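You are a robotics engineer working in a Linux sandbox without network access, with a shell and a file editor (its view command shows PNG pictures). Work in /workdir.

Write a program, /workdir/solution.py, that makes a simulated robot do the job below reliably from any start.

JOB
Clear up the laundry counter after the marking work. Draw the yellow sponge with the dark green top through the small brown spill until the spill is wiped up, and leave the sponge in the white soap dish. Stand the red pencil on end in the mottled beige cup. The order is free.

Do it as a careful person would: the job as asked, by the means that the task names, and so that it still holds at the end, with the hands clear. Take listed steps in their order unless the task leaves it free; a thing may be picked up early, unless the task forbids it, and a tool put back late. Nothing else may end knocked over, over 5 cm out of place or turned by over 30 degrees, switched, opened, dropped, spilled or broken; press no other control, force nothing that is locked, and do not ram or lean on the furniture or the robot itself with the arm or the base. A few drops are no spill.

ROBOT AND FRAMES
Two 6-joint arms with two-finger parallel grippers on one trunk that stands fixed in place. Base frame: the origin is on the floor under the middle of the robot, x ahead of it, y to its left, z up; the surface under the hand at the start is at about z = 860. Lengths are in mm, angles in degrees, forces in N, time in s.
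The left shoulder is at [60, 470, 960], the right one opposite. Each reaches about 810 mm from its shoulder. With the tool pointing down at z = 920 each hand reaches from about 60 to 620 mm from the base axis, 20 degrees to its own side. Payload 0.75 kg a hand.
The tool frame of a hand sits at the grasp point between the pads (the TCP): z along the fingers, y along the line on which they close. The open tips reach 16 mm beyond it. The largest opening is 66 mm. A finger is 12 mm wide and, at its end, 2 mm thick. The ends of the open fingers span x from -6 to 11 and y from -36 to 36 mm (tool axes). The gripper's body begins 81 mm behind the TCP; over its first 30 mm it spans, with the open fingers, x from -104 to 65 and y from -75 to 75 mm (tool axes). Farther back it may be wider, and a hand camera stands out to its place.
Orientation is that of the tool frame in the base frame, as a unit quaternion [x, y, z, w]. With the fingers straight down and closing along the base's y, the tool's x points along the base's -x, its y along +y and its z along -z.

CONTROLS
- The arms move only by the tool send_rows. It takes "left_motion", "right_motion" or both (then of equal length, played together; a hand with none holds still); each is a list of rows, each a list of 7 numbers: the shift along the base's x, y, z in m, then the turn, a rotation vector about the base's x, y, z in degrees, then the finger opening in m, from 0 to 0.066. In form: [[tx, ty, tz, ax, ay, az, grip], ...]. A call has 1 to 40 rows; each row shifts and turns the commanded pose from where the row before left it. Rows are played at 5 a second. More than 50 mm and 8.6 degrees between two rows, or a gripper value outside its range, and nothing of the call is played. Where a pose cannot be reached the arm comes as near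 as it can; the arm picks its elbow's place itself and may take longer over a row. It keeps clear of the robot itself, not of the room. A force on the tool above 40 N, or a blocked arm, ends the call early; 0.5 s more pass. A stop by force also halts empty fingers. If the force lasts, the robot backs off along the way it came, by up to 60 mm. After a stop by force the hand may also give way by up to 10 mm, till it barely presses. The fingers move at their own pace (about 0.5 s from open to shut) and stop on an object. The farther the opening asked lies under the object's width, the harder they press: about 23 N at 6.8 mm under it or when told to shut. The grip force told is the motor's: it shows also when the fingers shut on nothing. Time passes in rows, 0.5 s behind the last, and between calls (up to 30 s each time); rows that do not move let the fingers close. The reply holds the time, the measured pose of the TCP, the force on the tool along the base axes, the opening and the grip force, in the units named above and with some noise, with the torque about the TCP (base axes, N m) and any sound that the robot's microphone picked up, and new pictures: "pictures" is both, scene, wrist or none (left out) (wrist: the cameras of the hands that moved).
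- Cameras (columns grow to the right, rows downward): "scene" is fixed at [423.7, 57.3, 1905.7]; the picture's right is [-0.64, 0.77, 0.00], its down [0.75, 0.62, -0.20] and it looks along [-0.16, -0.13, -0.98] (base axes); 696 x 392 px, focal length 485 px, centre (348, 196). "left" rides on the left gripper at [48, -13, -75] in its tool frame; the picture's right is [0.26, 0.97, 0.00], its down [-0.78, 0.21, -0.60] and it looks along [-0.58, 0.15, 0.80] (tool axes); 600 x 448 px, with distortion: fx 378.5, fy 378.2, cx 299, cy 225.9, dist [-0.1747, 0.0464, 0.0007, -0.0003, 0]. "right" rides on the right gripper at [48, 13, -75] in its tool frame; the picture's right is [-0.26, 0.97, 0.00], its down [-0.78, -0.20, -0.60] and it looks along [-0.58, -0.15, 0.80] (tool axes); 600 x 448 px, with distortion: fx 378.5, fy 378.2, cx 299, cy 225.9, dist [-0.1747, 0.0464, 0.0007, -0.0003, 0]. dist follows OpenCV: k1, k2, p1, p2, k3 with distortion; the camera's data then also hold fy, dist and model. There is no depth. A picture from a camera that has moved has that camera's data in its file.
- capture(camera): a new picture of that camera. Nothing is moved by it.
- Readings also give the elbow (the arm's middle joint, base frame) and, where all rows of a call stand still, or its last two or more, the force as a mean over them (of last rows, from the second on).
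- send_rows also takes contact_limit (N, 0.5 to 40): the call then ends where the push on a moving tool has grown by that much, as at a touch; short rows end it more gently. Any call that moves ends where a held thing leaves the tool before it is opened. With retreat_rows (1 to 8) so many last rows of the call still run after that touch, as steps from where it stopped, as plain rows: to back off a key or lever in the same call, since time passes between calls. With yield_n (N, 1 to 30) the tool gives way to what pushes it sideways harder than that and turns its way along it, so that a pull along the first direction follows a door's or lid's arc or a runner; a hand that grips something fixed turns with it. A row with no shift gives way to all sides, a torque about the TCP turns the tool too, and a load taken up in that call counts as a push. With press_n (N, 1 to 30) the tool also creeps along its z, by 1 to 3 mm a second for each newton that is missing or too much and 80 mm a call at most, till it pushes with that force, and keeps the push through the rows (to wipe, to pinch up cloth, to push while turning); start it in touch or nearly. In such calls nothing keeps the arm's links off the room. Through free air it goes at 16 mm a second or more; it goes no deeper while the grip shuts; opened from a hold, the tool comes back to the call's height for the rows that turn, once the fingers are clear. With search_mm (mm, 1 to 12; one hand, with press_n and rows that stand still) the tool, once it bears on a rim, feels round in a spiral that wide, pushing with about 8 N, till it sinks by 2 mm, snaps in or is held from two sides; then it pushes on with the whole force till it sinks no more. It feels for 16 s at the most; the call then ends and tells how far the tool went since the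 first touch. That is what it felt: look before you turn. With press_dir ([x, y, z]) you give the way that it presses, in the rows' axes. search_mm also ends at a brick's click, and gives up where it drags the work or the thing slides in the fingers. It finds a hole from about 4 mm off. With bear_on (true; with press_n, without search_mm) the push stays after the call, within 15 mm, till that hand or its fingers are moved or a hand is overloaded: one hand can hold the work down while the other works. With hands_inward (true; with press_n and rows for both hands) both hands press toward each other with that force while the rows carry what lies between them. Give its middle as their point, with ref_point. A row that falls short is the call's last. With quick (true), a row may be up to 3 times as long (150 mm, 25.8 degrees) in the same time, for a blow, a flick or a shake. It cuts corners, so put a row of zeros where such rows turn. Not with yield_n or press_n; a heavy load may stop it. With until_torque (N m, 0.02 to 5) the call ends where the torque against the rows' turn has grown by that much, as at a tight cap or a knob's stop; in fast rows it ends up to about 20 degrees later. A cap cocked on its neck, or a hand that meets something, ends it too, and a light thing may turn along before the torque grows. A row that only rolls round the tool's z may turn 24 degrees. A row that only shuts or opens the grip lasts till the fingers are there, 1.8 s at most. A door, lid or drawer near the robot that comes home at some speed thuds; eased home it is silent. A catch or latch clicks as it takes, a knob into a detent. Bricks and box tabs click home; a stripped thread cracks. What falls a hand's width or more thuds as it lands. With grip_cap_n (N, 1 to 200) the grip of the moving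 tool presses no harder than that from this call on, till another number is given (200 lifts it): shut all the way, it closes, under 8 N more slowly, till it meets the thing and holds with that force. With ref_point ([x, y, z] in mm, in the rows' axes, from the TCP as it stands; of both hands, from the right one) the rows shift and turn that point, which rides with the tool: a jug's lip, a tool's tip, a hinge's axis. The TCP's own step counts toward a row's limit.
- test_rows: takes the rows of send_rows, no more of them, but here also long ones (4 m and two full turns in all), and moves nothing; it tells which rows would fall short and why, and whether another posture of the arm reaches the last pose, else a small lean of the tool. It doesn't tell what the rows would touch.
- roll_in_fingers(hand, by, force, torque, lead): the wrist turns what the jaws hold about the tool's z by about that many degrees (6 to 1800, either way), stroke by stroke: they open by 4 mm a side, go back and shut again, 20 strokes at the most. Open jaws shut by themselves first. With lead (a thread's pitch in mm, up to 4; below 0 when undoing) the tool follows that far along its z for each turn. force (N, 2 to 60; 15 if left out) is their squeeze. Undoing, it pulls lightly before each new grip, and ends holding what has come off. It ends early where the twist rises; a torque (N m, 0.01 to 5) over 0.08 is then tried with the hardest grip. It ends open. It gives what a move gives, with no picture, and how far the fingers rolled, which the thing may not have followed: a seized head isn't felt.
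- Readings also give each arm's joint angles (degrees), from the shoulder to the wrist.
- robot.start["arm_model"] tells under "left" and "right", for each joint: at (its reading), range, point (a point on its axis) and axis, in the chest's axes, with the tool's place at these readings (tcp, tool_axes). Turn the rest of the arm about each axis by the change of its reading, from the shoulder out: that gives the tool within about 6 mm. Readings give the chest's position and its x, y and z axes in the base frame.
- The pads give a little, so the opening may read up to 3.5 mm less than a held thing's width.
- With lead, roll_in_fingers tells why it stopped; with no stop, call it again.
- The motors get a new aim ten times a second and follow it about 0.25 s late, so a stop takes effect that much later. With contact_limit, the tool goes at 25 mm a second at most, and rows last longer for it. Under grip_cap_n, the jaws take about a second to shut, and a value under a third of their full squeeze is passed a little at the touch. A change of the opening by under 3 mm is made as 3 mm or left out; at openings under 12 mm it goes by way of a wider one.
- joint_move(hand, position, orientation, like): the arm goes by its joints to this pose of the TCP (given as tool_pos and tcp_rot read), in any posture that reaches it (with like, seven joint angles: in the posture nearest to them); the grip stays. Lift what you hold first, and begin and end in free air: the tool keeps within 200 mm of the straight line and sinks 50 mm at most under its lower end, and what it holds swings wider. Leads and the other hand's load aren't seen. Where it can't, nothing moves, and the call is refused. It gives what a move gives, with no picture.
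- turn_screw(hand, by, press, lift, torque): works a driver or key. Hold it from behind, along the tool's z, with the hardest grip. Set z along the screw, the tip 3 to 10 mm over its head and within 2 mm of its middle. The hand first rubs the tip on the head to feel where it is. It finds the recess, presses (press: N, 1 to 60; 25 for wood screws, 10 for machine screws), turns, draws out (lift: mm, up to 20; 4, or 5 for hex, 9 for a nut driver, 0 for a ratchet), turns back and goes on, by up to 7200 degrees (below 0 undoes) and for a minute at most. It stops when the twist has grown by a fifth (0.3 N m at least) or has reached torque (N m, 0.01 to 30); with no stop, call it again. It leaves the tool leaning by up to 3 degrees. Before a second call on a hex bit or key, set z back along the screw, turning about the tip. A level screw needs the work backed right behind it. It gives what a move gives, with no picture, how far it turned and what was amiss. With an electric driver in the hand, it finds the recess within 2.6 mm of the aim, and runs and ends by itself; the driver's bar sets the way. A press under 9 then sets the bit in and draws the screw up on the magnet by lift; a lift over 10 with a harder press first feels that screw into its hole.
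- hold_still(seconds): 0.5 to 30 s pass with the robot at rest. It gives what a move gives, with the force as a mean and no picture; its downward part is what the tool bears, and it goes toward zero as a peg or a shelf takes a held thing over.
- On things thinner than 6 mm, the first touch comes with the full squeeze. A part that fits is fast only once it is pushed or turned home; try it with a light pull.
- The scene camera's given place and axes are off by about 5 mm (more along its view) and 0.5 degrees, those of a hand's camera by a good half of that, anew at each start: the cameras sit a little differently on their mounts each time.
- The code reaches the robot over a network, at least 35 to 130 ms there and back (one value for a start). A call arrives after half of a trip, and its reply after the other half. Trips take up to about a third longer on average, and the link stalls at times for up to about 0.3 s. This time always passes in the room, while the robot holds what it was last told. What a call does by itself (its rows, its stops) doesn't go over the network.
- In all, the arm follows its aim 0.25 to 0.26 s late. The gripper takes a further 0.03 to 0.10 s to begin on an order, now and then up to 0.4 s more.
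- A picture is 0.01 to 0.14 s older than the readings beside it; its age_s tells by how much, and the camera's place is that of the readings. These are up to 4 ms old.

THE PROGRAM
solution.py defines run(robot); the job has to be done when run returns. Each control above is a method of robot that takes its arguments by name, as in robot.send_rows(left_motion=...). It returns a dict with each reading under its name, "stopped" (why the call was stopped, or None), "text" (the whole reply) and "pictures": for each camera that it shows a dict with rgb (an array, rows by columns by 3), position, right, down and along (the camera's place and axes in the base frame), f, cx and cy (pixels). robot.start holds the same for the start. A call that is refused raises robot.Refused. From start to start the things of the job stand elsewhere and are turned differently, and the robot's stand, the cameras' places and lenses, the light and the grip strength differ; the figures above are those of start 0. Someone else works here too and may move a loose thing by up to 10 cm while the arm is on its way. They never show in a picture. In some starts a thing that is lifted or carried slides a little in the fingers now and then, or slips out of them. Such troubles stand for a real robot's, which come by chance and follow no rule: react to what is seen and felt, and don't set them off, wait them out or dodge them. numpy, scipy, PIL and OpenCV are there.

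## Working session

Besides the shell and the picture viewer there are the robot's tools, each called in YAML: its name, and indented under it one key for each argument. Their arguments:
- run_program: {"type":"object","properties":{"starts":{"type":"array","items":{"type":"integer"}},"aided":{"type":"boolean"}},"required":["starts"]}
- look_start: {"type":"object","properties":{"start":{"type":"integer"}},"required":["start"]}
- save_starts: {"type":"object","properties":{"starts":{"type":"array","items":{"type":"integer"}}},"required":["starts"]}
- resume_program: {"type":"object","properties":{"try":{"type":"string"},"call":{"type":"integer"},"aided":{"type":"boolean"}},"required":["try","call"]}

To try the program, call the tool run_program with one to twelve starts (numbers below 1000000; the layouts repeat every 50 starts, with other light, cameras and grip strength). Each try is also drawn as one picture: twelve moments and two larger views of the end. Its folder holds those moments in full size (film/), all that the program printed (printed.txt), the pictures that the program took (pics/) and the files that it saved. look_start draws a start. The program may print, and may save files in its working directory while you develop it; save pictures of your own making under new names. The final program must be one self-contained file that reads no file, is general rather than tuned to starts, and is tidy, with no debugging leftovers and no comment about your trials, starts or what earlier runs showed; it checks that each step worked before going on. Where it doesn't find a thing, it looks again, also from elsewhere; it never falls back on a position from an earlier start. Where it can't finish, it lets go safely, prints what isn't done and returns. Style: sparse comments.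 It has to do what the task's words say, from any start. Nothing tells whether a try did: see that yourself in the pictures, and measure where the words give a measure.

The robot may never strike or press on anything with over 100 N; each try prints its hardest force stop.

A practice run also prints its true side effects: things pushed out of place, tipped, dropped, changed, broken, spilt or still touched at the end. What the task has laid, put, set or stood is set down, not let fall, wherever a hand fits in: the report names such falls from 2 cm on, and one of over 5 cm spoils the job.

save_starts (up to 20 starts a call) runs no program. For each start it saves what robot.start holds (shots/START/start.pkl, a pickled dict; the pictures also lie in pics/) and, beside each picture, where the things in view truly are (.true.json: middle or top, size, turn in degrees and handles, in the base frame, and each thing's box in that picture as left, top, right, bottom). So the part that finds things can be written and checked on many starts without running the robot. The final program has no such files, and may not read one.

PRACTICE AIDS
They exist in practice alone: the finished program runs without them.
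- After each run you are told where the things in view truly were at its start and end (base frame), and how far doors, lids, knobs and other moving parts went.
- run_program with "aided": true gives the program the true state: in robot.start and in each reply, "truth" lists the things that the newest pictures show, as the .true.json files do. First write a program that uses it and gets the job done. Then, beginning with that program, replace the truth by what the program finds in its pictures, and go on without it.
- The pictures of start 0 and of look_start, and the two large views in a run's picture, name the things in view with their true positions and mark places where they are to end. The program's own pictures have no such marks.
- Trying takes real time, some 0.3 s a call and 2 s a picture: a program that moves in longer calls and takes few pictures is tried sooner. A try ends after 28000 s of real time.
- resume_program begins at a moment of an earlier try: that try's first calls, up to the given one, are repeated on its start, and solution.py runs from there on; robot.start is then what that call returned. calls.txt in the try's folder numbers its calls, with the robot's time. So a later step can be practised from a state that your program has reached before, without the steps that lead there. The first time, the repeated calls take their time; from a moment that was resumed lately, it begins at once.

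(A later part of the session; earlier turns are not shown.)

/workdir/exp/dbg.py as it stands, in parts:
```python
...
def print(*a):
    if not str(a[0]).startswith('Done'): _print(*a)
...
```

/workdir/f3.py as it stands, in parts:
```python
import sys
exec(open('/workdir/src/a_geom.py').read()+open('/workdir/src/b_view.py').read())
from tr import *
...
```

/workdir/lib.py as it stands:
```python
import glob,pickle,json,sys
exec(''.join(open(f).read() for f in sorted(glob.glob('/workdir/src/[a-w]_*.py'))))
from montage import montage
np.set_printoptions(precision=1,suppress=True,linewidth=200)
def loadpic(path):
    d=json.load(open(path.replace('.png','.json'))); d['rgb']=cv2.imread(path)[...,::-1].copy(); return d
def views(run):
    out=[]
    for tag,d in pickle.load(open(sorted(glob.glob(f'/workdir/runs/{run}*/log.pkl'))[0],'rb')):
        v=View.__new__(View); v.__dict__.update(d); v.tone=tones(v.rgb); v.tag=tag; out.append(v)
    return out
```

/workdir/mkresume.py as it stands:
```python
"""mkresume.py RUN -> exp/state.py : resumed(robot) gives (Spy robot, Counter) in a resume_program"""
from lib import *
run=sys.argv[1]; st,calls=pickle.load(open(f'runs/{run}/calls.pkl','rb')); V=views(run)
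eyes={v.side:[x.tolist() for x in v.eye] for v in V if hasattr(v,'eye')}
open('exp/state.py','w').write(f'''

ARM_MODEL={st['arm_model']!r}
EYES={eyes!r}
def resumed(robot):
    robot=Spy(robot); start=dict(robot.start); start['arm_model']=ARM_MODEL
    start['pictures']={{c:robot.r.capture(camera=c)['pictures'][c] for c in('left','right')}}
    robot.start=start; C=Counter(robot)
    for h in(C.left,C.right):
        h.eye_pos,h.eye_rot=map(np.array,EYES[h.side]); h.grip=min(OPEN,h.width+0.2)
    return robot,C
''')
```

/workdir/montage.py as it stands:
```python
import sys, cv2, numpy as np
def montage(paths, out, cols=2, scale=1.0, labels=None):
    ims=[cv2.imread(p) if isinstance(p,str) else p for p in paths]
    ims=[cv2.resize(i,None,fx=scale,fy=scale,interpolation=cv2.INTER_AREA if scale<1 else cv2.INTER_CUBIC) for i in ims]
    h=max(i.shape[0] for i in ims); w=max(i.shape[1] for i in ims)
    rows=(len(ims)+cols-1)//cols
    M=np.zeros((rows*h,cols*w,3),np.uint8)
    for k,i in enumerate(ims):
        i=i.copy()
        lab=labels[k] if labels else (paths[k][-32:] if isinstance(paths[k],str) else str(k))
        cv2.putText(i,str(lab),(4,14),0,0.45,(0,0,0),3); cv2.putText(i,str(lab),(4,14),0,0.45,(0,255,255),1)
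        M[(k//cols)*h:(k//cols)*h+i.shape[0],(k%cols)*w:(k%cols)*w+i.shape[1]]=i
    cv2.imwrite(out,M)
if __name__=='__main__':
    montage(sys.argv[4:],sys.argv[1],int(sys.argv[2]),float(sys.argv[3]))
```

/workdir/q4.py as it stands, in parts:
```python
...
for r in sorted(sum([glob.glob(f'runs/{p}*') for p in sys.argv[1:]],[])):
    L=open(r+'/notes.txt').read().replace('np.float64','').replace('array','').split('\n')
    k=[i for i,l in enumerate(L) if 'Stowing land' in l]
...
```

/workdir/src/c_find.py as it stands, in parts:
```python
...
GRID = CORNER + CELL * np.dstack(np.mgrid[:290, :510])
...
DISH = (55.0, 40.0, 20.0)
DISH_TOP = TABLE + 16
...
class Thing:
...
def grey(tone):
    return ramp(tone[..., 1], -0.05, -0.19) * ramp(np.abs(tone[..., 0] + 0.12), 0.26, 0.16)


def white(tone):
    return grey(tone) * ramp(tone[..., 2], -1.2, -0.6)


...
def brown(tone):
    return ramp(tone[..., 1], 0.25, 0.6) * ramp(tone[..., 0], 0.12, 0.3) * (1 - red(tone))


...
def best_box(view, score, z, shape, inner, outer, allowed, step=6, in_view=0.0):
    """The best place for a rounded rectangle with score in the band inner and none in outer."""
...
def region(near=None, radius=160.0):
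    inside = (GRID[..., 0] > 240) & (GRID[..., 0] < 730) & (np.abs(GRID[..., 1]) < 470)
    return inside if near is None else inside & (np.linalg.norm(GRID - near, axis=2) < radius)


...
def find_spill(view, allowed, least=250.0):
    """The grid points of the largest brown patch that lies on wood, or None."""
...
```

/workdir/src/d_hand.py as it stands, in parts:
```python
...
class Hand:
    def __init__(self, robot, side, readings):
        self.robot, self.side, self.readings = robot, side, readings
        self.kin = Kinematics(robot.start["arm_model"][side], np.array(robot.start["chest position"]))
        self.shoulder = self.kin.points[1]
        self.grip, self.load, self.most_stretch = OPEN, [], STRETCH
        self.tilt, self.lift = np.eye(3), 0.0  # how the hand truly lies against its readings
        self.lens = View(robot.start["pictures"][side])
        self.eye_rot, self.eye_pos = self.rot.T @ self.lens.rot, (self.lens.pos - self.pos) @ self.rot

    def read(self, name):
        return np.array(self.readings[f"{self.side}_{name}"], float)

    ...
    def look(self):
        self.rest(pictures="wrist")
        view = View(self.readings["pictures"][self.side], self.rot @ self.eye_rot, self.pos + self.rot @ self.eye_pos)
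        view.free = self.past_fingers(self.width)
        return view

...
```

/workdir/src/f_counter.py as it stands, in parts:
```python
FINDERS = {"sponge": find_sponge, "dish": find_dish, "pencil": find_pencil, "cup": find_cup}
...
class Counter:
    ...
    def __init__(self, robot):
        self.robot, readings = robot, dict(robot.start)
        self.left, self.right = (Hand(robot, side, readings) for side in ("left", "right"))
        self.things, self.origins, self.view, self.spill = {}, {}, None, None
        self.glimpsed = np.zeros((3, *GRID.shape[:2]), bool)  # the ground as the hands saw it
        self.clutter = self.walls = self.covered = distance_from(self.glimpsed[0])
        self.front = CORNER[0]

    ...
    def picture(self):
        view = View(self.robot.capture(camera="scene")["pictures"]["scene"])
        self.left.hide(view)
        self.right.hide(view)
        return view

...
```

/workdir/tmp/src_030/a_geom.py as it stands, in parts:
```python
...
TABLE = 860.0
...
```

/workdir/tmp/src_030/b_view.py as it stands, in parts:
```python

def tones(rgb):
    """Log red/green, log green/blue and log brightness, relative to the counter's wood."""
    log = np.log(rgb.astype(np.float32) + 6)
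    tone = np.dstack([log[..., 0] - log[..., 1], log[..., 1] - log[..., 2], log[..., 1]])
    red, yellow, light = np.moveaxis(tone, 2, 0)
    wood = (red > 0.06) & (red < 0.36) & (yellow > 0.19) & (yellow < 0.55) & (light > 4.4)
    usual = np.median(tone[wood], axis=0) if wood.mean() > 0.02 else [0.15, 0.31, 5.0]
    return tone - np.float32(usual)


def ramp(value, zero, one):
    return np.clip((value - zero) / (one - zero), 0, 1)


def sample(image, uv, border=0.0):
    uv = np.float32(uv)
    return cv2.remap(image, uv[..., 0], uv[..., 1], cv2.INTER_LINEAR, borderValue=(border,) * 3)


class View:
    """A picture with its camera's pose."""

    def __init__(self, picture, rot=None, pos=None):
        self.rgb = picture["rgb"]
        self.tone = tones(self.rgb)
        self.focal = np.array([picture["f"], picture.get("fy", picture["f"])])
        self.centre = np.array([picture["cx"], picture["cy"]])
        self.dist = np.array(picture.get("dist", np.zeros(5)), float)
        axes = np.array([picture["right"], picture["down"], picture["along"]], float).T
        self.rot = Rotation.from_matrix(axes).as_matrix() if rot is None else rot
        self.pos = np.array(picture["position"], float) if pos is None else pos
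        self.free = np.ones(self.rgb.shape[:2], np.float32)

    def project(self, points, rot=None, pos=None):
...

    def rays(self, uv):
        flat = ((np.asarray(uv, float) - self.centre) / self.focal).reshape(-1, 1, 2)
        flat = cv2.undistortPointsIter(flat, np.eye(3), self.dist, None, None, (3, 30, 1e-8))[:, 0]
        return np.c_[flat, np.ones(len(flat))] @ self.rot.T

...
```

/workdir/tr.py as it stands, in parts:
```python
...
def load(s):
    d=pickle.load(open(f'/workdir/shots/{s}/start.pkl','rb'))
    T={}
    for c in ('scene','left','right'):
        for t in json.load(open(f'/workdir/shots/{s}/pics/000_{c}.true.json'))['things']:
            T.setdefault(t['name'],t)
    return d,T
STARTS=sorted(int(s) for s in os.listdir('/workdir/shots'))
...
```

run_program:
  starts: [24,33]

```text
start 24: the program ran to its end; ended at 118 s after 50 calls; force stops 0; side effects: bath sponge was laid on the spill, not wiped over it; picture: runs/038_start24/film.png
truly, at the start (base frame, mm): sponge middle [386.0, -20.0, 876.0]; soap dish middle [667.0, -138.0, 868.0], turned -26.0 degrees; eye pencil middle [404.0, 133.0, 864.0], turned 148.0 degrees; brush cup middle [410.0, 253.0, 905.0], turned -22.0 degrees; ultrasonic cleaner start button middle [571.0, 320.0, 909.0], slid to -0.0 (shut 0.0, open 4.0); ultrasonic cleaner lid middle [658.0, 360.0, 984.0], turned to -0.0 degrees (shut 0.0, open 105.0)
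truly, at the end (base frame, mm): sponge middle [386.0, -20.0, 876.0]; soap dish middle [667.0, -138.0, 868.0], turned -26.0 degrees; eye pencil middle [404.0, 133.0, 864.0], turned 148.0 degrees; brush cup middle [410.0, 253.0, 905.0], turned -22.0 degrees; mixing cup middle [470.0, 600.0, 903.0], turned -90.0 degrees; green wiping cloth middle [462.0, -422.0, 863.0], its own corners [[363.0, -318.0, 863.0], [357.0, -516.0, 863.0], [556.0, -522.0, 864.0], [562.0, -325.0, 865.0]], 100% lying open; ultrasonic cleaner start button middle [571.0, 320.0, 909.0], slid to -0.0 (shut 0.0, open 4.0)
truly, parts that move: ultrasonic cleaner start button slides from 0 (shut) to 4 (open) mm: -0 at the start, -0 to -0 on the way, -0 at the end; ultrasonic cleaner lid turns from 0 (shut) to 105 (open) degrees: -0 at the start, -0 to -0 on the way, -0 at the end; towel warmer door turns from 0 (shut) to 110 (open) degrees: 0 at the start, 0 to 0 on the way, 0 at the end; battery charger spring contact slides from 0 (shut) to 4 (open) mm: -0 at the start, -0 to -0 on the way, -0 at the end; hand vacuum power button slides from 0 (shut) to 2 (open) mm: -0 at the start, -0 to -0 on the way, -0 at the end
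{'sponge': array([386., -16.]), 'dish': array([ 666., -132.]), 'pencil': array([402.7, 136.1]), 'cup': array([407.7, 255.9])} [530.2  25.2]
[ 625. -189. 1840.] {'sponge': (0, 0.92), 'dish': (0, 0.99), 'pencil': (0, 0.87), 'cup': (0, 0.65), 'spill': (0, 540)}
[ 265. -327. 1132.] {}
[ 268. -190. 1127.] {}
[ 266.  -35. 1131.] {'sponge': (14, 0.98), 'pencil': (32, 0.56), 'spill': (27, 579)}
[ 345.  -30. 1116.] {'spill': (15, 592)}
[ 355. -150. 1129.] {'spill': (18, 443)}
[ 355. -279. 1128.] {}
[ 452. -278. 1117.] {}
[ 448. -161. 1115.] {'dish': (21, 0.79)}
[ 417.  -57. 1102.] {'dish': (7, 0.79)}
[ 261.  328. 1137.] {'pencil': (6, 0.79)}
[ 262.  185. 1133.] {'pencil': (8, 0.96), 'cup': (11, 0.84)}
[ 262.   36. 1135.] {'sponge': (4, 0.93), 'pencil': (12, 1.0)}
[ 340.   29. 1117.] {'pencil': (24, 0.9), 'spill': (13, 560)}
[ 348.  148. 1137.] {'cup': (8, 0.57), 'spill': (7, 493)}
[ 351.  278. 1135.] {}
[ 449.  278. 1119.] {}
[ 443.  159. 1118.] {}
[ 412.   56. 1106.] {'dish': (24, 0.8)}

start 33: the program ran to its end; ended at 118 s after 50 calls; force stops 0; side effects: bath sponge was laid on the spill, not wiped over it; picture: runs/038_start33/film.png
truly, at the start (base frame, mm): sponge middle [381.0, -217.0, 876.0]; soap dish middle [602.0, -194.0, 868.0], turned -156.0 degrees; eye pencil middle [367.0, 97.0, 864.0], turned -13.0 degrees; brush cup middle [495.0, 81.0, 905.0], turned -117.0 degrees; ultrasonic cleaner start button middle [521.0, 270.0, 909.0], slid to -0.0 (shut 0.0, open 4.0); ultrasonic cleaner lid middle [608.0, 310.0, 984.0], turned to -0.0 degrees (shut 0.0, open 105.0)
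truly, at the end (base frame, mm): sponge middle [381.0, -217.0, 876.0]; soap dish middle [602.0, -194.0, 868.0], turned -156.0 degrees; eye pencil middle [367.0, 97.0, 864.0], turned -13.0 degrees; brush cup middle [495.0, 81.0, 905.0], turned -117.0 degrees; mixing cup middle [420.0, 550.0, 903.0], turned -90.0 degrees; green wiping cloth middle [412.0, -472.0, 863.0], its own corners [[313.0, -368.0, 863.0], [307.0, -566.0, 863.0], [506.0, -572.0, 864.0], [512.0, -375.0, 865.0]], 100% lying open; ultrasonic cleaner start button middle [521.0, 270.0, 909.0], slid to -0.0 (shut 0.0, open 4.0); towel warmer door middle [577.0, -711.0, 1059.0], turned to 0.0 degrees (shut 0.0, open 110.0); ultrasonic cleaner lid middle [608.0, 310.0, 984.0], turned to -0.0 degrees (shut 0.0, open 105.0)
truly, parts that move: ultrasonic cleaner start button slides from 0 (shut) to 4 (open) mm: -0 at the start, -0 to -0 on the way, -0 at the end; ultrasonic cleaner lid turns from 0 (shut) to 105 (open) degrees: -0 at the start, -0 to -0 on the way, -0 at the end; towel warmer door turns from 0 (shut) to 110 (open) degrees: 0 at the start, 0 to 0 on the way, 0 at the end; battery charger spring contact slides from 0 (shut) to 4 (open) mm: -0 at the start, -0 to -0 on the way, -0 at the end; hand vacuum power button slides from 0 (shut) to 2 (open) mm: -0 at the start, -0 to -0 on the way, -0 at the end; travel wash tube flip top turns from 0 (shut) to 150 (open) degrees: -0 at the start, -0 to -0 on the way, -0 at the end; sensor soap dispenser switch turns from -11 (shut) to 11 (open) degrees: -11 at the start, -11 to -11 on the way, -11 at the end
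{'sponge': array([ 378., -216.]), 'dish': array([ 600., -190.]), 'pencil': array([360.4, 103.9]), 'cup': array([488.8,  85.1])} [476.4 -26.4]
[ 536. -260. 1826.] {'sponge': (0, 0.98), 'dish': (0, 0.98), 'pencil': (0, 0.96), 'cup': (0, 0.59), 'spill': (0, 608)}
[ 208. -325. 1133.] {}
[ 205. -186. 1131.] {'sponge': (10, 0.67)}
[ 208.  -34. 1130.] {'pencil': (1, 1.0)}
[ 295.  -22. 1120.] {}
[ 297. -146. 1133.] {'sponge': (10, 0.8)}
[ 299. -278. 1131.] {}
[ 392. -275. 1117.] {}
[ 393. -156. 1120.] {}
[ 366.  -50. 1111.] {}
[ 209.  327. 1132.] {}
[ 211.  185. 1129.] {'pencil': (20, 0.65)}
[ 209.   35. 1129.] {'pencil': (17, 0.99), 'cup': (16, 0.59)}
[ 296.   22. 1118.] {'pencil': (9, 0.78), 'cup': (12, 0.71), 'spill': (13, 522)}
[ 300.  149. 1131.] {'spill': (17, 527)}
[ 298.  277. 1130.] {}
[ 397.  278. 1117.] {}
[ 397.  156. 1118.] {}
[ 368.   51. 1110.] {'cup': (10, 0.47)}
```

```bash
cd /workdir && python - <<'EOF'
from lib import *
V=views('038_start33'); ims=[]
for k in (11,12,14,15):
    v=V[k]; print(k,v.pos)
    for n,sc in(('white',white),('grey',grey)):
        d=best_box(v, sc(v.tone), DISH_TOP - 4, DISH, (-99, -2), (4, 12), region(), in_view=0.85); print('  ',n,d.xy,round(d.score,2))
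    ims+=[v.rgb[...,::-1].copy(),np.uint8(255*np.dstack([white(v.tone),grey(v.tone),brown(v.tone)]))]
montage(ims,'tmp/m.png',4,0.7,['']*8)
EOF
```

```text
11 [ 294.8  -21.6 1120.1]
   white [666.  38.] 0.02
   grey [680.  32.] 0.04
12 [ 297.2 -146.3 1133.3]
   white [ 580. -172.] 0.0
   grey [ 722. -338.] 0.0
14 [ 391.5 -275.4 1116.8]
   white [ 572. -188.] 0.03
   grey [ 572. -188.] 0.03
15 [ 393.1 -155.6 1119.9]
   white [ 592. -190.] 0.05
   grey [ 592. -190.] 0.05
```

View /workdir/tmp/m.png

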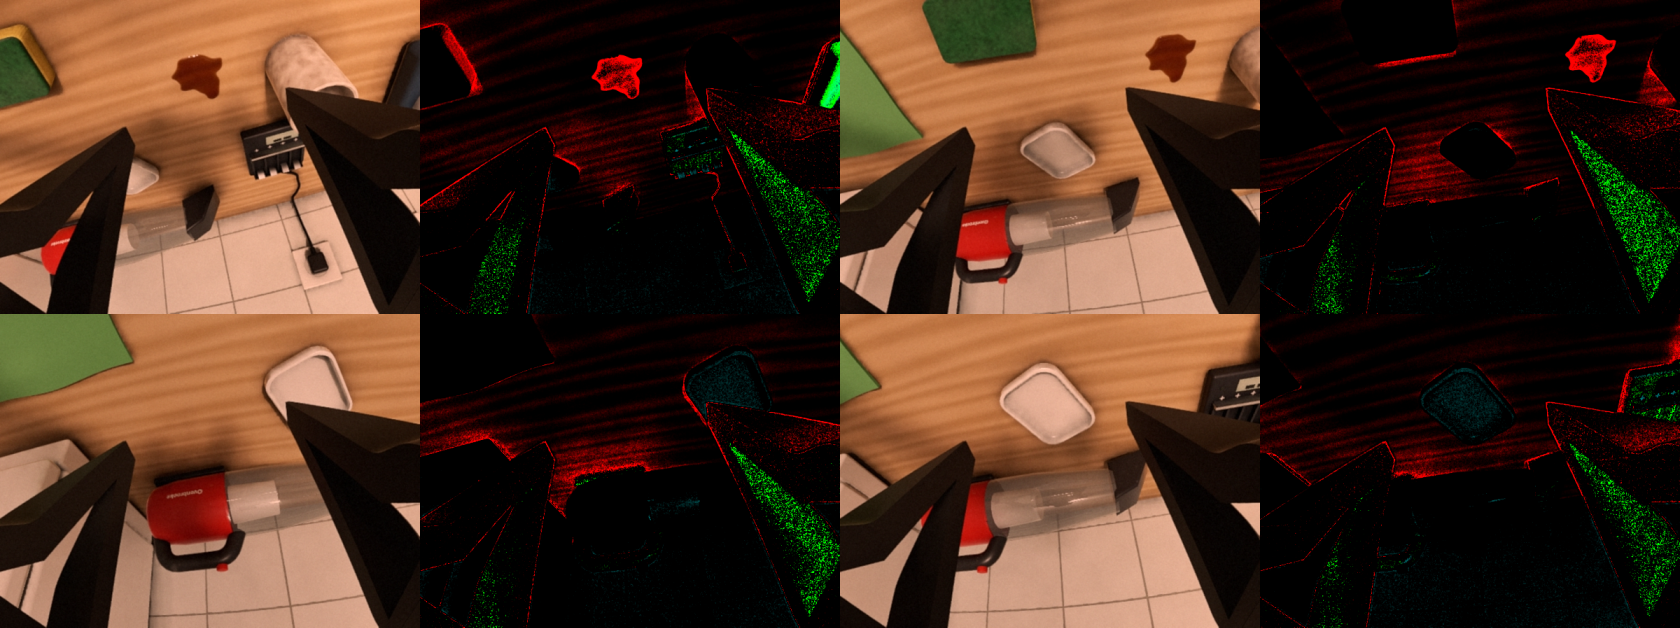

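```bash
cd /workdir && cat > q9.py <<'EOF'
from lib import *
from tr import *
np.set_printoptions(precision=2)
def raw(rgb):
    log = np.log(rgb.astype(np.float32) + 6); return np.dstack([log[..., 0] - log[..., 1], log[..., 1] - log[..., 2], log[..., 1]])
def geo(v):
    P=GRID[::3,::3].reshape(-1,2); P=P[(P[:,0]>340)&(P[:,0]<620)&(np.abs(P[:,1])<330)]
    uv=v.project(np.c_[P,np.full(len(P),TABLE)])[None]; ok=sample(v.free,uv)[0]>0.99
    t=sample(raw(v.rgb),uv)[0][ok]; t=t[t[:,2]>3.9] if len(t) else t
    return np.median(t,0) if len(t)>50 else np.full(3,np.nan),len(t)
if __name__=='__main__':
  for c in('scene','left','right'):
    A=[]
    for s in STARTS:
        d,T=load(s); v=View(d['pictures'][c]); g,n=geo(v); cur=(raw(v.rgb)-v.tone)[0,0]; A.append([s,*g,*(cur-g),n])
    A=np.array(A); print(c,'min',A[:,1:].min(0),'max',A[:,1:].max(0),'mean',A[:,1:4].mean(0),'sd',A[:,1:4].std(0)); print(A[np.abs(A[:,4:6]).max(1)>0.05])
EOF
python q9.py
```

```text
scene min [   0.1     0.24    4.77    0.     -0.01   -0.12 3704.  ] max [   0.26    0.39    5.16    0.04    0.04    0.04 4937.  ] mean [0.16 0.31 5.01] sd [0.03 0.04 0.09]
[]
left min [   0.08    0.23    4.82   -0.01   -0.01   -0.04 2247.  ] max [   0.24    0.4     5.2     0.08    0.05    0.21 3572.  ] mean [0.16 0.32 5.02] sd [0.04 0.04 0.09]
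[[  12.      0.08    0.27    5.11    0.08    0.05    0.21 3572.  ]]
right min [  0.07   0.24   4.73  -0.17  -0.29  -0.07 500.  ] max [   0.46    0.51    5.2     0.04    0.02    0.03 3418.  ] mean [0.17 0.34 5.03] sd [0.06 0.05 0.09]
[[  33.      0.46    0.51    4.73   -0.17   -0.29    0.02 2752.  ]]
```

```bash
cd /workdir && cat > q10.py <<'EOF'
from q9 import *
for r in sys.argv[1:]:
    V=views(r); print(r)
    for side in('right','left',None):
        A=np.array([[k,*geo(v)[0],*((raw(v.rgb)-v.tone)[0,0])] for k,v in enumerate(V) if getattr(v,'side',None)==side and not any(w in v.tag for w in('measure','land','take/sight','run/sight','let_go'))])
        print(side); print(A.T)
EOF
python q10.py 035_start33 035_start22
```

```text
035_start33
right
[[ 3.    4.    5.    8.   16.   18.   25.   30.   31.   32.   33.  ]
 [ 0.46  0.45  0.46  0.44  0.44  0.43  0.45  0.45  0.44  0.44  0.44]
 [ 0.51  0.5   0.56  0.48  0.48  0.48  0.5   0.5   0.48  0.48  0.48]
 [ 4.83  4.83  4.85  4.87  4.9   4.86  4.83  4.85  4.89  4.94  4.93]
 [ 0.29  0.3   0.29  0.3   0.29  0.3   0.29  0.31  0.29  0.29  0.29]
 [ 0.22  0.22  0.23  0.22  0.22  0.22  0.22  0.23  0.22  0.22  0.22]
 [ 4.82  4.84  4.84  5.02  4.79  4.94  4.74  4.95  4.96  5.    5.  ]]
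left
[[0.   1.   2.  ]
 [0.21 0.18 0.16]
 [0.35 0.33 0.31]
 [4.95 5.04 5.22]
 [0.22 0.19 0.2 ]
 [0.35 0.34 0.35]
 [4.98 5.04 5.07]]
None
[[ 6.    7.   14.   15.   26.   27.   34.   35.  ]
 [ 0.14  0.15  0.15  0.15  0.15  0.15  0.15  0.15]
 [ 0.31  0.31  0.31  0.31  0.31  0.31  0.31  0.31]
 [ 5.03  4.99  4.99  4.99  5.    5.    5.    5.  ]
 [ 0.15  0.16  0.16  0.16  0.16  0.16  0.16  0.16]
 [ 0.32  0.32  0.32  0.32  0.32  0.32  0.32  0.32]
 [ 5.01  4.96  4.96  4.96  4.97  4.97  4.97  4.97]]
035_start22
right
[[ 3.    4.    5.    8.   16.   18.   25.   30.   31.   32.   33.  ]
 [ 0.16  0.16  0.18  0.15  0.14  0.15  0.14  0.16  0.16  0.16  0.16]
 [ 0.29  0.31  0.35  0.3   0.26  0.31  0.27  0.29  0.3   0.29  0.29]
 [ 5.23  5.16  5.15  5.17  5.25  5.13  5.22  5.17  5.12  5.12  5.11]
 [ 0.16  0.18  0.18  0.19  0.16  0.19  0.16  0.15  0.15  0.15  0.15]
 [ 0.3   0.31  0.31  0.31  0.27  0.31  0.27  0.28  0.28  0.27  0.28]
 [ 5.22  5.12  5.12  4.99  5.16  5.06  5.16  5.2   5.15  5.14  5.12]]
left
[[0.   1.   2.  ]
 [0.15 0.13 0.13]
 [0.27 0.24 0.24]
 [5.06 5.1  5.18]
 [0.15 0.15 0.15]
 [0.27 0.26 0.27]
 [5.04 5.04 5.06]]
None
[[ 6.    7.   14.   15.   26.   27.   34.   35.  ]
 [ 0.19  0.19  0.19  0.19  0.19  0.19  0.19  0.19]
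 [ 0.28  0.29  0.29  0.29  0.29  0.29  0.29  0.29]
 [ 5.13  5.11  5.11  5.11  5.11  5.11  5.11  5.11]
 [ 0.2   0.21  0.21  0.21  0.21  0.21  0.21  0.21]
 [ 0.3   0.3   0.3   0.3   0.3   0.3   0.3   0.3 ]
 [ 5.09  5.08  5.08  5.08  5.08  5.08  5.08  5.08]]
```

```bash
cd /workdir && python - <<'EOF'
p='src/b_view.py'; s=open(p).read()
old=s[s.index("def tones(rgb):"):s.index("def ramp(")]
new='''WOOD = np.float32([0.15, 0.31, 5.0])


def raw_tones(rgb):
    """Log red/green, log green/blue and log brightness."""
    log = np.log(rgb.astype(np.float32) + 6)
    return np.dstack([log[..., 0] - log[..., 1], log[..., 1] - log[..., 2], log[..., 1]])


def tones(rgb, cast):
    """The tones relative to the counter's wood."""
    tone = raw_tones(rgb) - cast
    red, yellow, light = np.moveaxis(tone, 2, 0)
    wood = (red > 0.06) & (red < 0.36) & (yellow > 0.19) & (yellow < 0.55) & (light > 4.4)
    return tone - (np.median(tone[wood], axis=0) if wood.mean() > 0.02 else WOOD)


'''
s=s.replace(old,new)
s=s.replace('''    def __init__(self, picture, rot=None, pos=None):
        self.rgb = picture["rgb"]
        self.tone = tones(self.rgb)''','''    def __init__(self, picture, cast=0.0, rot=None, pos=None):
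        self.rgb = picture["rgb"]
        self.tone = tones(self.rgb, cast)''')
s=s.replace('''    def rays(self, uv):''','''    def colour_cast(self):
        """How the camera tints the wood, which covers most of the counter's middle."""
        spots = np.stack(np.broadcast_arrays(*np.mgrid[340:620:5, -330:330:5], TABLE), -1)
        tone = sample(raw_tones(self.rgb), self.project(spots))
        tone = tone[tone[..., 2] > max(np.percentile(tone[..., 2], 98) - 1.2, 3)]
        return np.median(tone, axis=0) - WOOD if len(tone) > 300 else 0.0

    def rays(self, uv):''')
open(p,'w').write(s)
p='src/d_hand.py'; s=open(p).read()
s=s.replace('''        self.lens = View(robot.start["pictures"][side])
''','''        self.lens = View(robot.start["pictures"][side])
        self.cast = self.lens.colour_cast()
''')
s=s.replace('''        view = View(self.readings["pictures"][self.side], self.rot @ self.eye_rot, self.pos + self.rot @ self.eye_pos)
''','''        eye = self.rot @ self.eye_rot, self.pos + self.rot @ self.eye_pos
        view = View(self.readings["pictures"][self.side], self.cast, *eye)
''')
open(p,'w').write(s)
p='src/f_counter.py'; s=open(p).read()
s=s.replace('''        self.things, self.origins,''','''        self.cast = View(robot.start["pictures"]["scene"]).colour_cast()
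        self.things, self.origins,''')
s=s.replace('''["pictures"]["scene"])
        self.left.hide''','''["pictures"]["scene"], self.cast)
        self.left.hide''')
open(p,'w').write(s)
p='lib.py'; s=open(p).read()
s=s[:s.index("def views(run):")]+'''def views(run,gain=None):
    out=[];casts={}
    for tag,d in pickle.load(open(sorted(glob.glob(f'/workdir/runs/{run}*/log.pkl'))[0],'rb')):
        v=View.__new__(View); v.__dict__.update(d); v.tag=tag; out.append(v); c=d.get('side','scene')
        if gain is not None: v.rgb=np.uint8(np.clip(v.rgb*np.float32(gain),0,255))
        if c not in casts: casts[c]=v.colour_cast()
        v.tone=tones(v.rgb,casts[c])
    return out
'''
open(p,'w').write(s)
p='mkresume.py'; s=open(p).read()
s=s.replace("EYES={eyes!r}\n","EYES={eyes!r}\nCASTS={ {v.side:(v.colour_cast()+np.zeros(3)).tolist() for v in V[:6][::-1] if hasattr(v,'eye')} !r}\n").replace("for c in('left','right')}}","for c in('left','right','scene')}}").replace("h.grip=min(","h.cast=np.float32(CASTS[h.side]); h.grip=min(")
open(p,'w').write(s)
EOF
cat > q11.py <<'EOF'
from lib import *
from tr import *
import multiprocessing as mp
np.set_printoptions(precision=2)
GAINS={'none':(1,1,1),'orange':(1.15,.83,.68),'blue':(.75,.95,1.25),'green':(.82,1.1,.85),'magenta':(1.1,.85,1.1),'dim':(.55,.55,.55),'bright':(1.3,1.3,1.3)}
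def one(a):
    run,g=a; V=views(run,GAINS[g]); B=views(run); bad=[]
    for k,(v,b) in enumerate(zip(V,B)):
        if v.tag=='scene' and k<8:
            for n,f in FINDERS.items():
                t,u=f(v,region()),f(b,region())
                if not t or np.linalg.norm(t.xy-u.xy)>6: bad.append((k,n))
            s=find_spill(v,region())
            if s is None or len(s)<450: bad.append((k,'spill',None if s is None else len(s)))
        if hasattr(v,'args'):
            n,*args=v.args
            if n in('fit_sponge','fit_dish','fit_cup','fit_pencil'): args[0]=Thing(*args[0])
            t,u=globals()[n](v,*args),globals()[n](b,*args)
            if u and (not t or np.linalg.norm(t.xy-u.xy)>2.5): bad.append((k,n,t and round(np.linalg.norm(t.xy-u.xy),1)))
            if g=='none' and not u: bad.append((k,n,'base None'))
    return run,g,bad
if __name__=='__main__':
    for c in('scene','left','right'):
        A=np.array([View(load(s)[0]['pictures'][c]).colour_cast()+np.zeros(3) for s in STARTS]); print(c,A.min(0),A.max(0),(A==0).all(1).sum())
    with mp.Pool(2) as P:
        for r in P.imap(one,[(r,g) for r in sys.argv[1:] for g in GAINS]): print(*r)
EOF
time python q11.py 035_start33 035_start27 2>&1 | sed 's/np.float64//g' | cut -c1-250
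```

```text
scene [-0.05 -0.07 -0.23] [0.11 0.08 0.17] 0
left [-0.06 -0.08 -0.18] [0.09 0.09 0.34] 0
right [-0.08 -0.06 -0.27] [0.31 0.2  0.22] 0
035_start33 none []
035_start33 orange []
035_start33 blue []
035_start33 green []
035_start33 magenta []
035_start33 dim []
035_start33 bright []
035_start27 none []
035_start27 orange []
035_start27 blue []
035_start27 green []
035_start27 magenta []
035_start27 dim []
035_start27 bright []
real	2m39.600s
user	5m11.586s
sys	0m3.211s
```

```bash
cd /workdir; python - <<'EOF'
p='lib.py'; s=open(p).read()
s=s.replace("        if gain is not None: v.rgb","        if callable(gain): v.rgb=np.uint8(np.clip(gain(np.float32(v.rgb)),0,255))\n        elif gain is not None: v.rgb"); open(p,'w').write(s)
s=open('q11.py').read()
s=s.replace("def one(a):","""GAINS={'blur1':lambda x:cv2.GaussianBlur(x,(0,0),1.0),'blur2':lambda x:cv2.GaussianBlur(x,(0,0),2.0),'grain4':lambda x:x+np.random.normal(0,4,x.shape),'grain8':lambda x:x+np.random.normal(0,8,x.shape),'gamma':lambda x:255*(x/255)**1.3,'flat':lambda x:255*(x/255)**0.75}
def one(a):""").replace("    for c in('scene','left','right'):","    for c in():")
open('q12.py','w').write(s)
EOF
time python q12.py 035_start33 035_start27 035_start30 2>&1 | sed 's/np.float64//g' | cut -c1-250
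```

```text
035_start33 blur1 []
035_start33 blur2 [(6, 'spill', 421), (7, 'spill', 411)]
035_start33 grain4 []
035_start33 grain8 [(6, 'spill', None), (7, 'spill', None), (9, 'close_sponge', (6.3)), (10, 'fit_held', None), (17, 'close_dish', (15.2)), (19, 'close_sponge', (21.8)), (20, 'fit_held', None), (21, 'fit_held', (9.9))]
035_start33 gamma [(16, 'fit_dish', (3.1))]
035_start33 flat [(11, 'fit_held', None)]
035_start27 blur1 [(31, 'fit_cup', (2.8))]
035_start27 blur2 [(6, 'pencil'), (6, 'spill', 334), (7, 'pencil'), (7, 'spill', 341)]
035_start27 grain4 [(7, 'spill', 444), (11, 'fit_held', None), (12, 'fit_held', None)]
035_start27 grain8 [(6, 'spill', None), (7, 'spill', None), (9, 'close_sponge', (11.4)), (17, 'close_dish', (10.5)), (19, 'close_sponge', (4.3))]
035_start27 gamma []
035_start27 flat [(31, 'fit_cup', (2.7))]
035_start30 blur1 [(12, 'fit_held', None), (36, 'fit_cup', (3.4))]
035_start30 blur2 [(6, 'pencil'), (6, 'spill', 378), (7, 'pencil'), (7, 'spill', 384), (35, 'fit_cup', None), (36, 'fit_cup', None), (37, 'fit_cup', (3.5)), (38, 'fit_cup', None)]
035_start30 grain4 [(12, 'fit_held', None)]
035_start30 grain8 [(6, 'spill', 380), (7, 'spill', None), (9, 'close_sponge', (4.3)), (10, 'close_sponge', (17.7)), (11, 'fit_held', None), (19, 'close_dish', (17.4)), (21, 'close_sponge', (9.8)), (29, 'fit_sponge', (3.4))]
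035_start30 gamma []
035_start30 flat [(11, 'fit_held', None), (36, 'fit_cup', (3.0))]
real	4m1.555s
user	7m54.398s
sys	0m3.531s
```

```bash
cd /workdir && cat > q13.py <<'EOF'
from lib import *
from tr import *
def grain(rgb):
    x=np.float32(rgb); d=x-cv2.GaussianBlur(x,(0,0),1.0); c=d[...,0]-d[...,1]
    g=x[...,1]; return [1.48*np.median(np.abs(c[m]))/1.414/0.87 for m in ((g>100)&(g<200),g<60)]
def sharp(rgb):
    g=np.float32(rgb).mean(2); a=np.hypot(*np.gradient(g)); b=np.hypot(*np.gradient(cv2.GaussianBlur(g,(0,0),1.5)))
    return np.percentile(a,99.5)/np.percentile(b,99.5)
np.set_printoptions(precision=2)
for c in('scene','left','right'):
    P=[load(s)[0]['pictures'][c]['rgb'] for s in STARTS]; A=np.array([grain(p) for p in P])
    print(c,'grain mid',np.sort(A[:,0])[[0,10,20,30,-4,-3,-2,-1]],'dark',np.sort(A[:,1])[[0,20,-2,-1]],'sharp',np.sort([sharp(p) for p in P])[[0,1,2,10,20,-1]])
p=load(27)[0]['pictures']['scene']['rgb']
print([grain(np.clip(p+np.random.normal(0,s,p.shape),0,255))[0] for s in(0,4,8)],[sharp(cv2.GaussianBlur(p,(0,0),s)) for s in(0.01,1,2)])
EOF
python q13.py
```

```text
scene grain mid [0.42 0.48 0.55 0.8  0.95 0.95 0.96 0.97] dark [0.4  0.58 0.96 0.98] sharp [1.99 2.03 2.06 2.27 2.64 3.26]
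left grain mid [0.39 0.46 0.57 0.68 0.81 0.82 0.85 0.87] dark [0.38 0.57 0.84 0.88] sharp [1.52 1.56 1.57 1.72 1.87 2.35]
right grain mid [0.4  0.51 0.62 0.9  0.98 0.98 1.01 1.01] dark [0.39 0.63 1.   1.01] sharp [1.48 1.49 1.54 1.65 1.79 2.1 ]
[np.float32(0.94641995), np.float32(4.148084), np.float32(8.075429)] [np.float32(2.4762409), np.float32(1.6331925), np.float32(1.2413144)]
```

```bash
cd /workdir && ls && wc -l src/* && cat build.sh
```

```text
__pycache__
a1.py
a10.py
a2.py
a3.py
a4.py
a5.py
a6.py
a7.py
a8.py
a9.py
b1.py
b2.py
build.sh
c1.py
c2.py
d1.py
ev.py
exp
f1.py
f2.py
f3.py
g1.py
g2.py
g3.py
h1.py
h2.py
k.py
k2.py
kin.py
lib.py
m.py
mkresume.py
montage.py
mz.py
n.sh
o1.py
p1.py
p2.py
p3.py
pics
plot.py
pnp.py
q1.py
q10.py
q11.py
q12.py
q13.py
q2.py
q3.py
q4.py
q5.py
q6.py
q7.py
q8.py
q9.py
runs
s1.py
s2.py
s3.py
s4.py
s5.py
shots
solution.py
src
start0
t1.py
t2.py
tmp
tr.py
u1.py
u2.py
u3.py
u4.py
v.py
w1.py
w2.py
w3.py
w4.py
w5.py
w6.py
w7.py
w8.py
w9.py
x1.py
x2.py
x3.py
x4.py
x5.py
x6.py
x7.py
   93 src/a_geom.py
  109 src/b_view.py
  200 src/c_find.py
  296 src/d_hand.py
  291 src/e_fit.py
  203 src/f_counter.py
  425 src/g_sponge.py
  201 src/h_pencil.py
   32 src/w_run.py
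 1850 total
#!/bin/bash
cd /workdir; cat src/[a-w]_*.py "$@" > solution.py; python3 -m py_compile solution.py && wc -l solution.py
```

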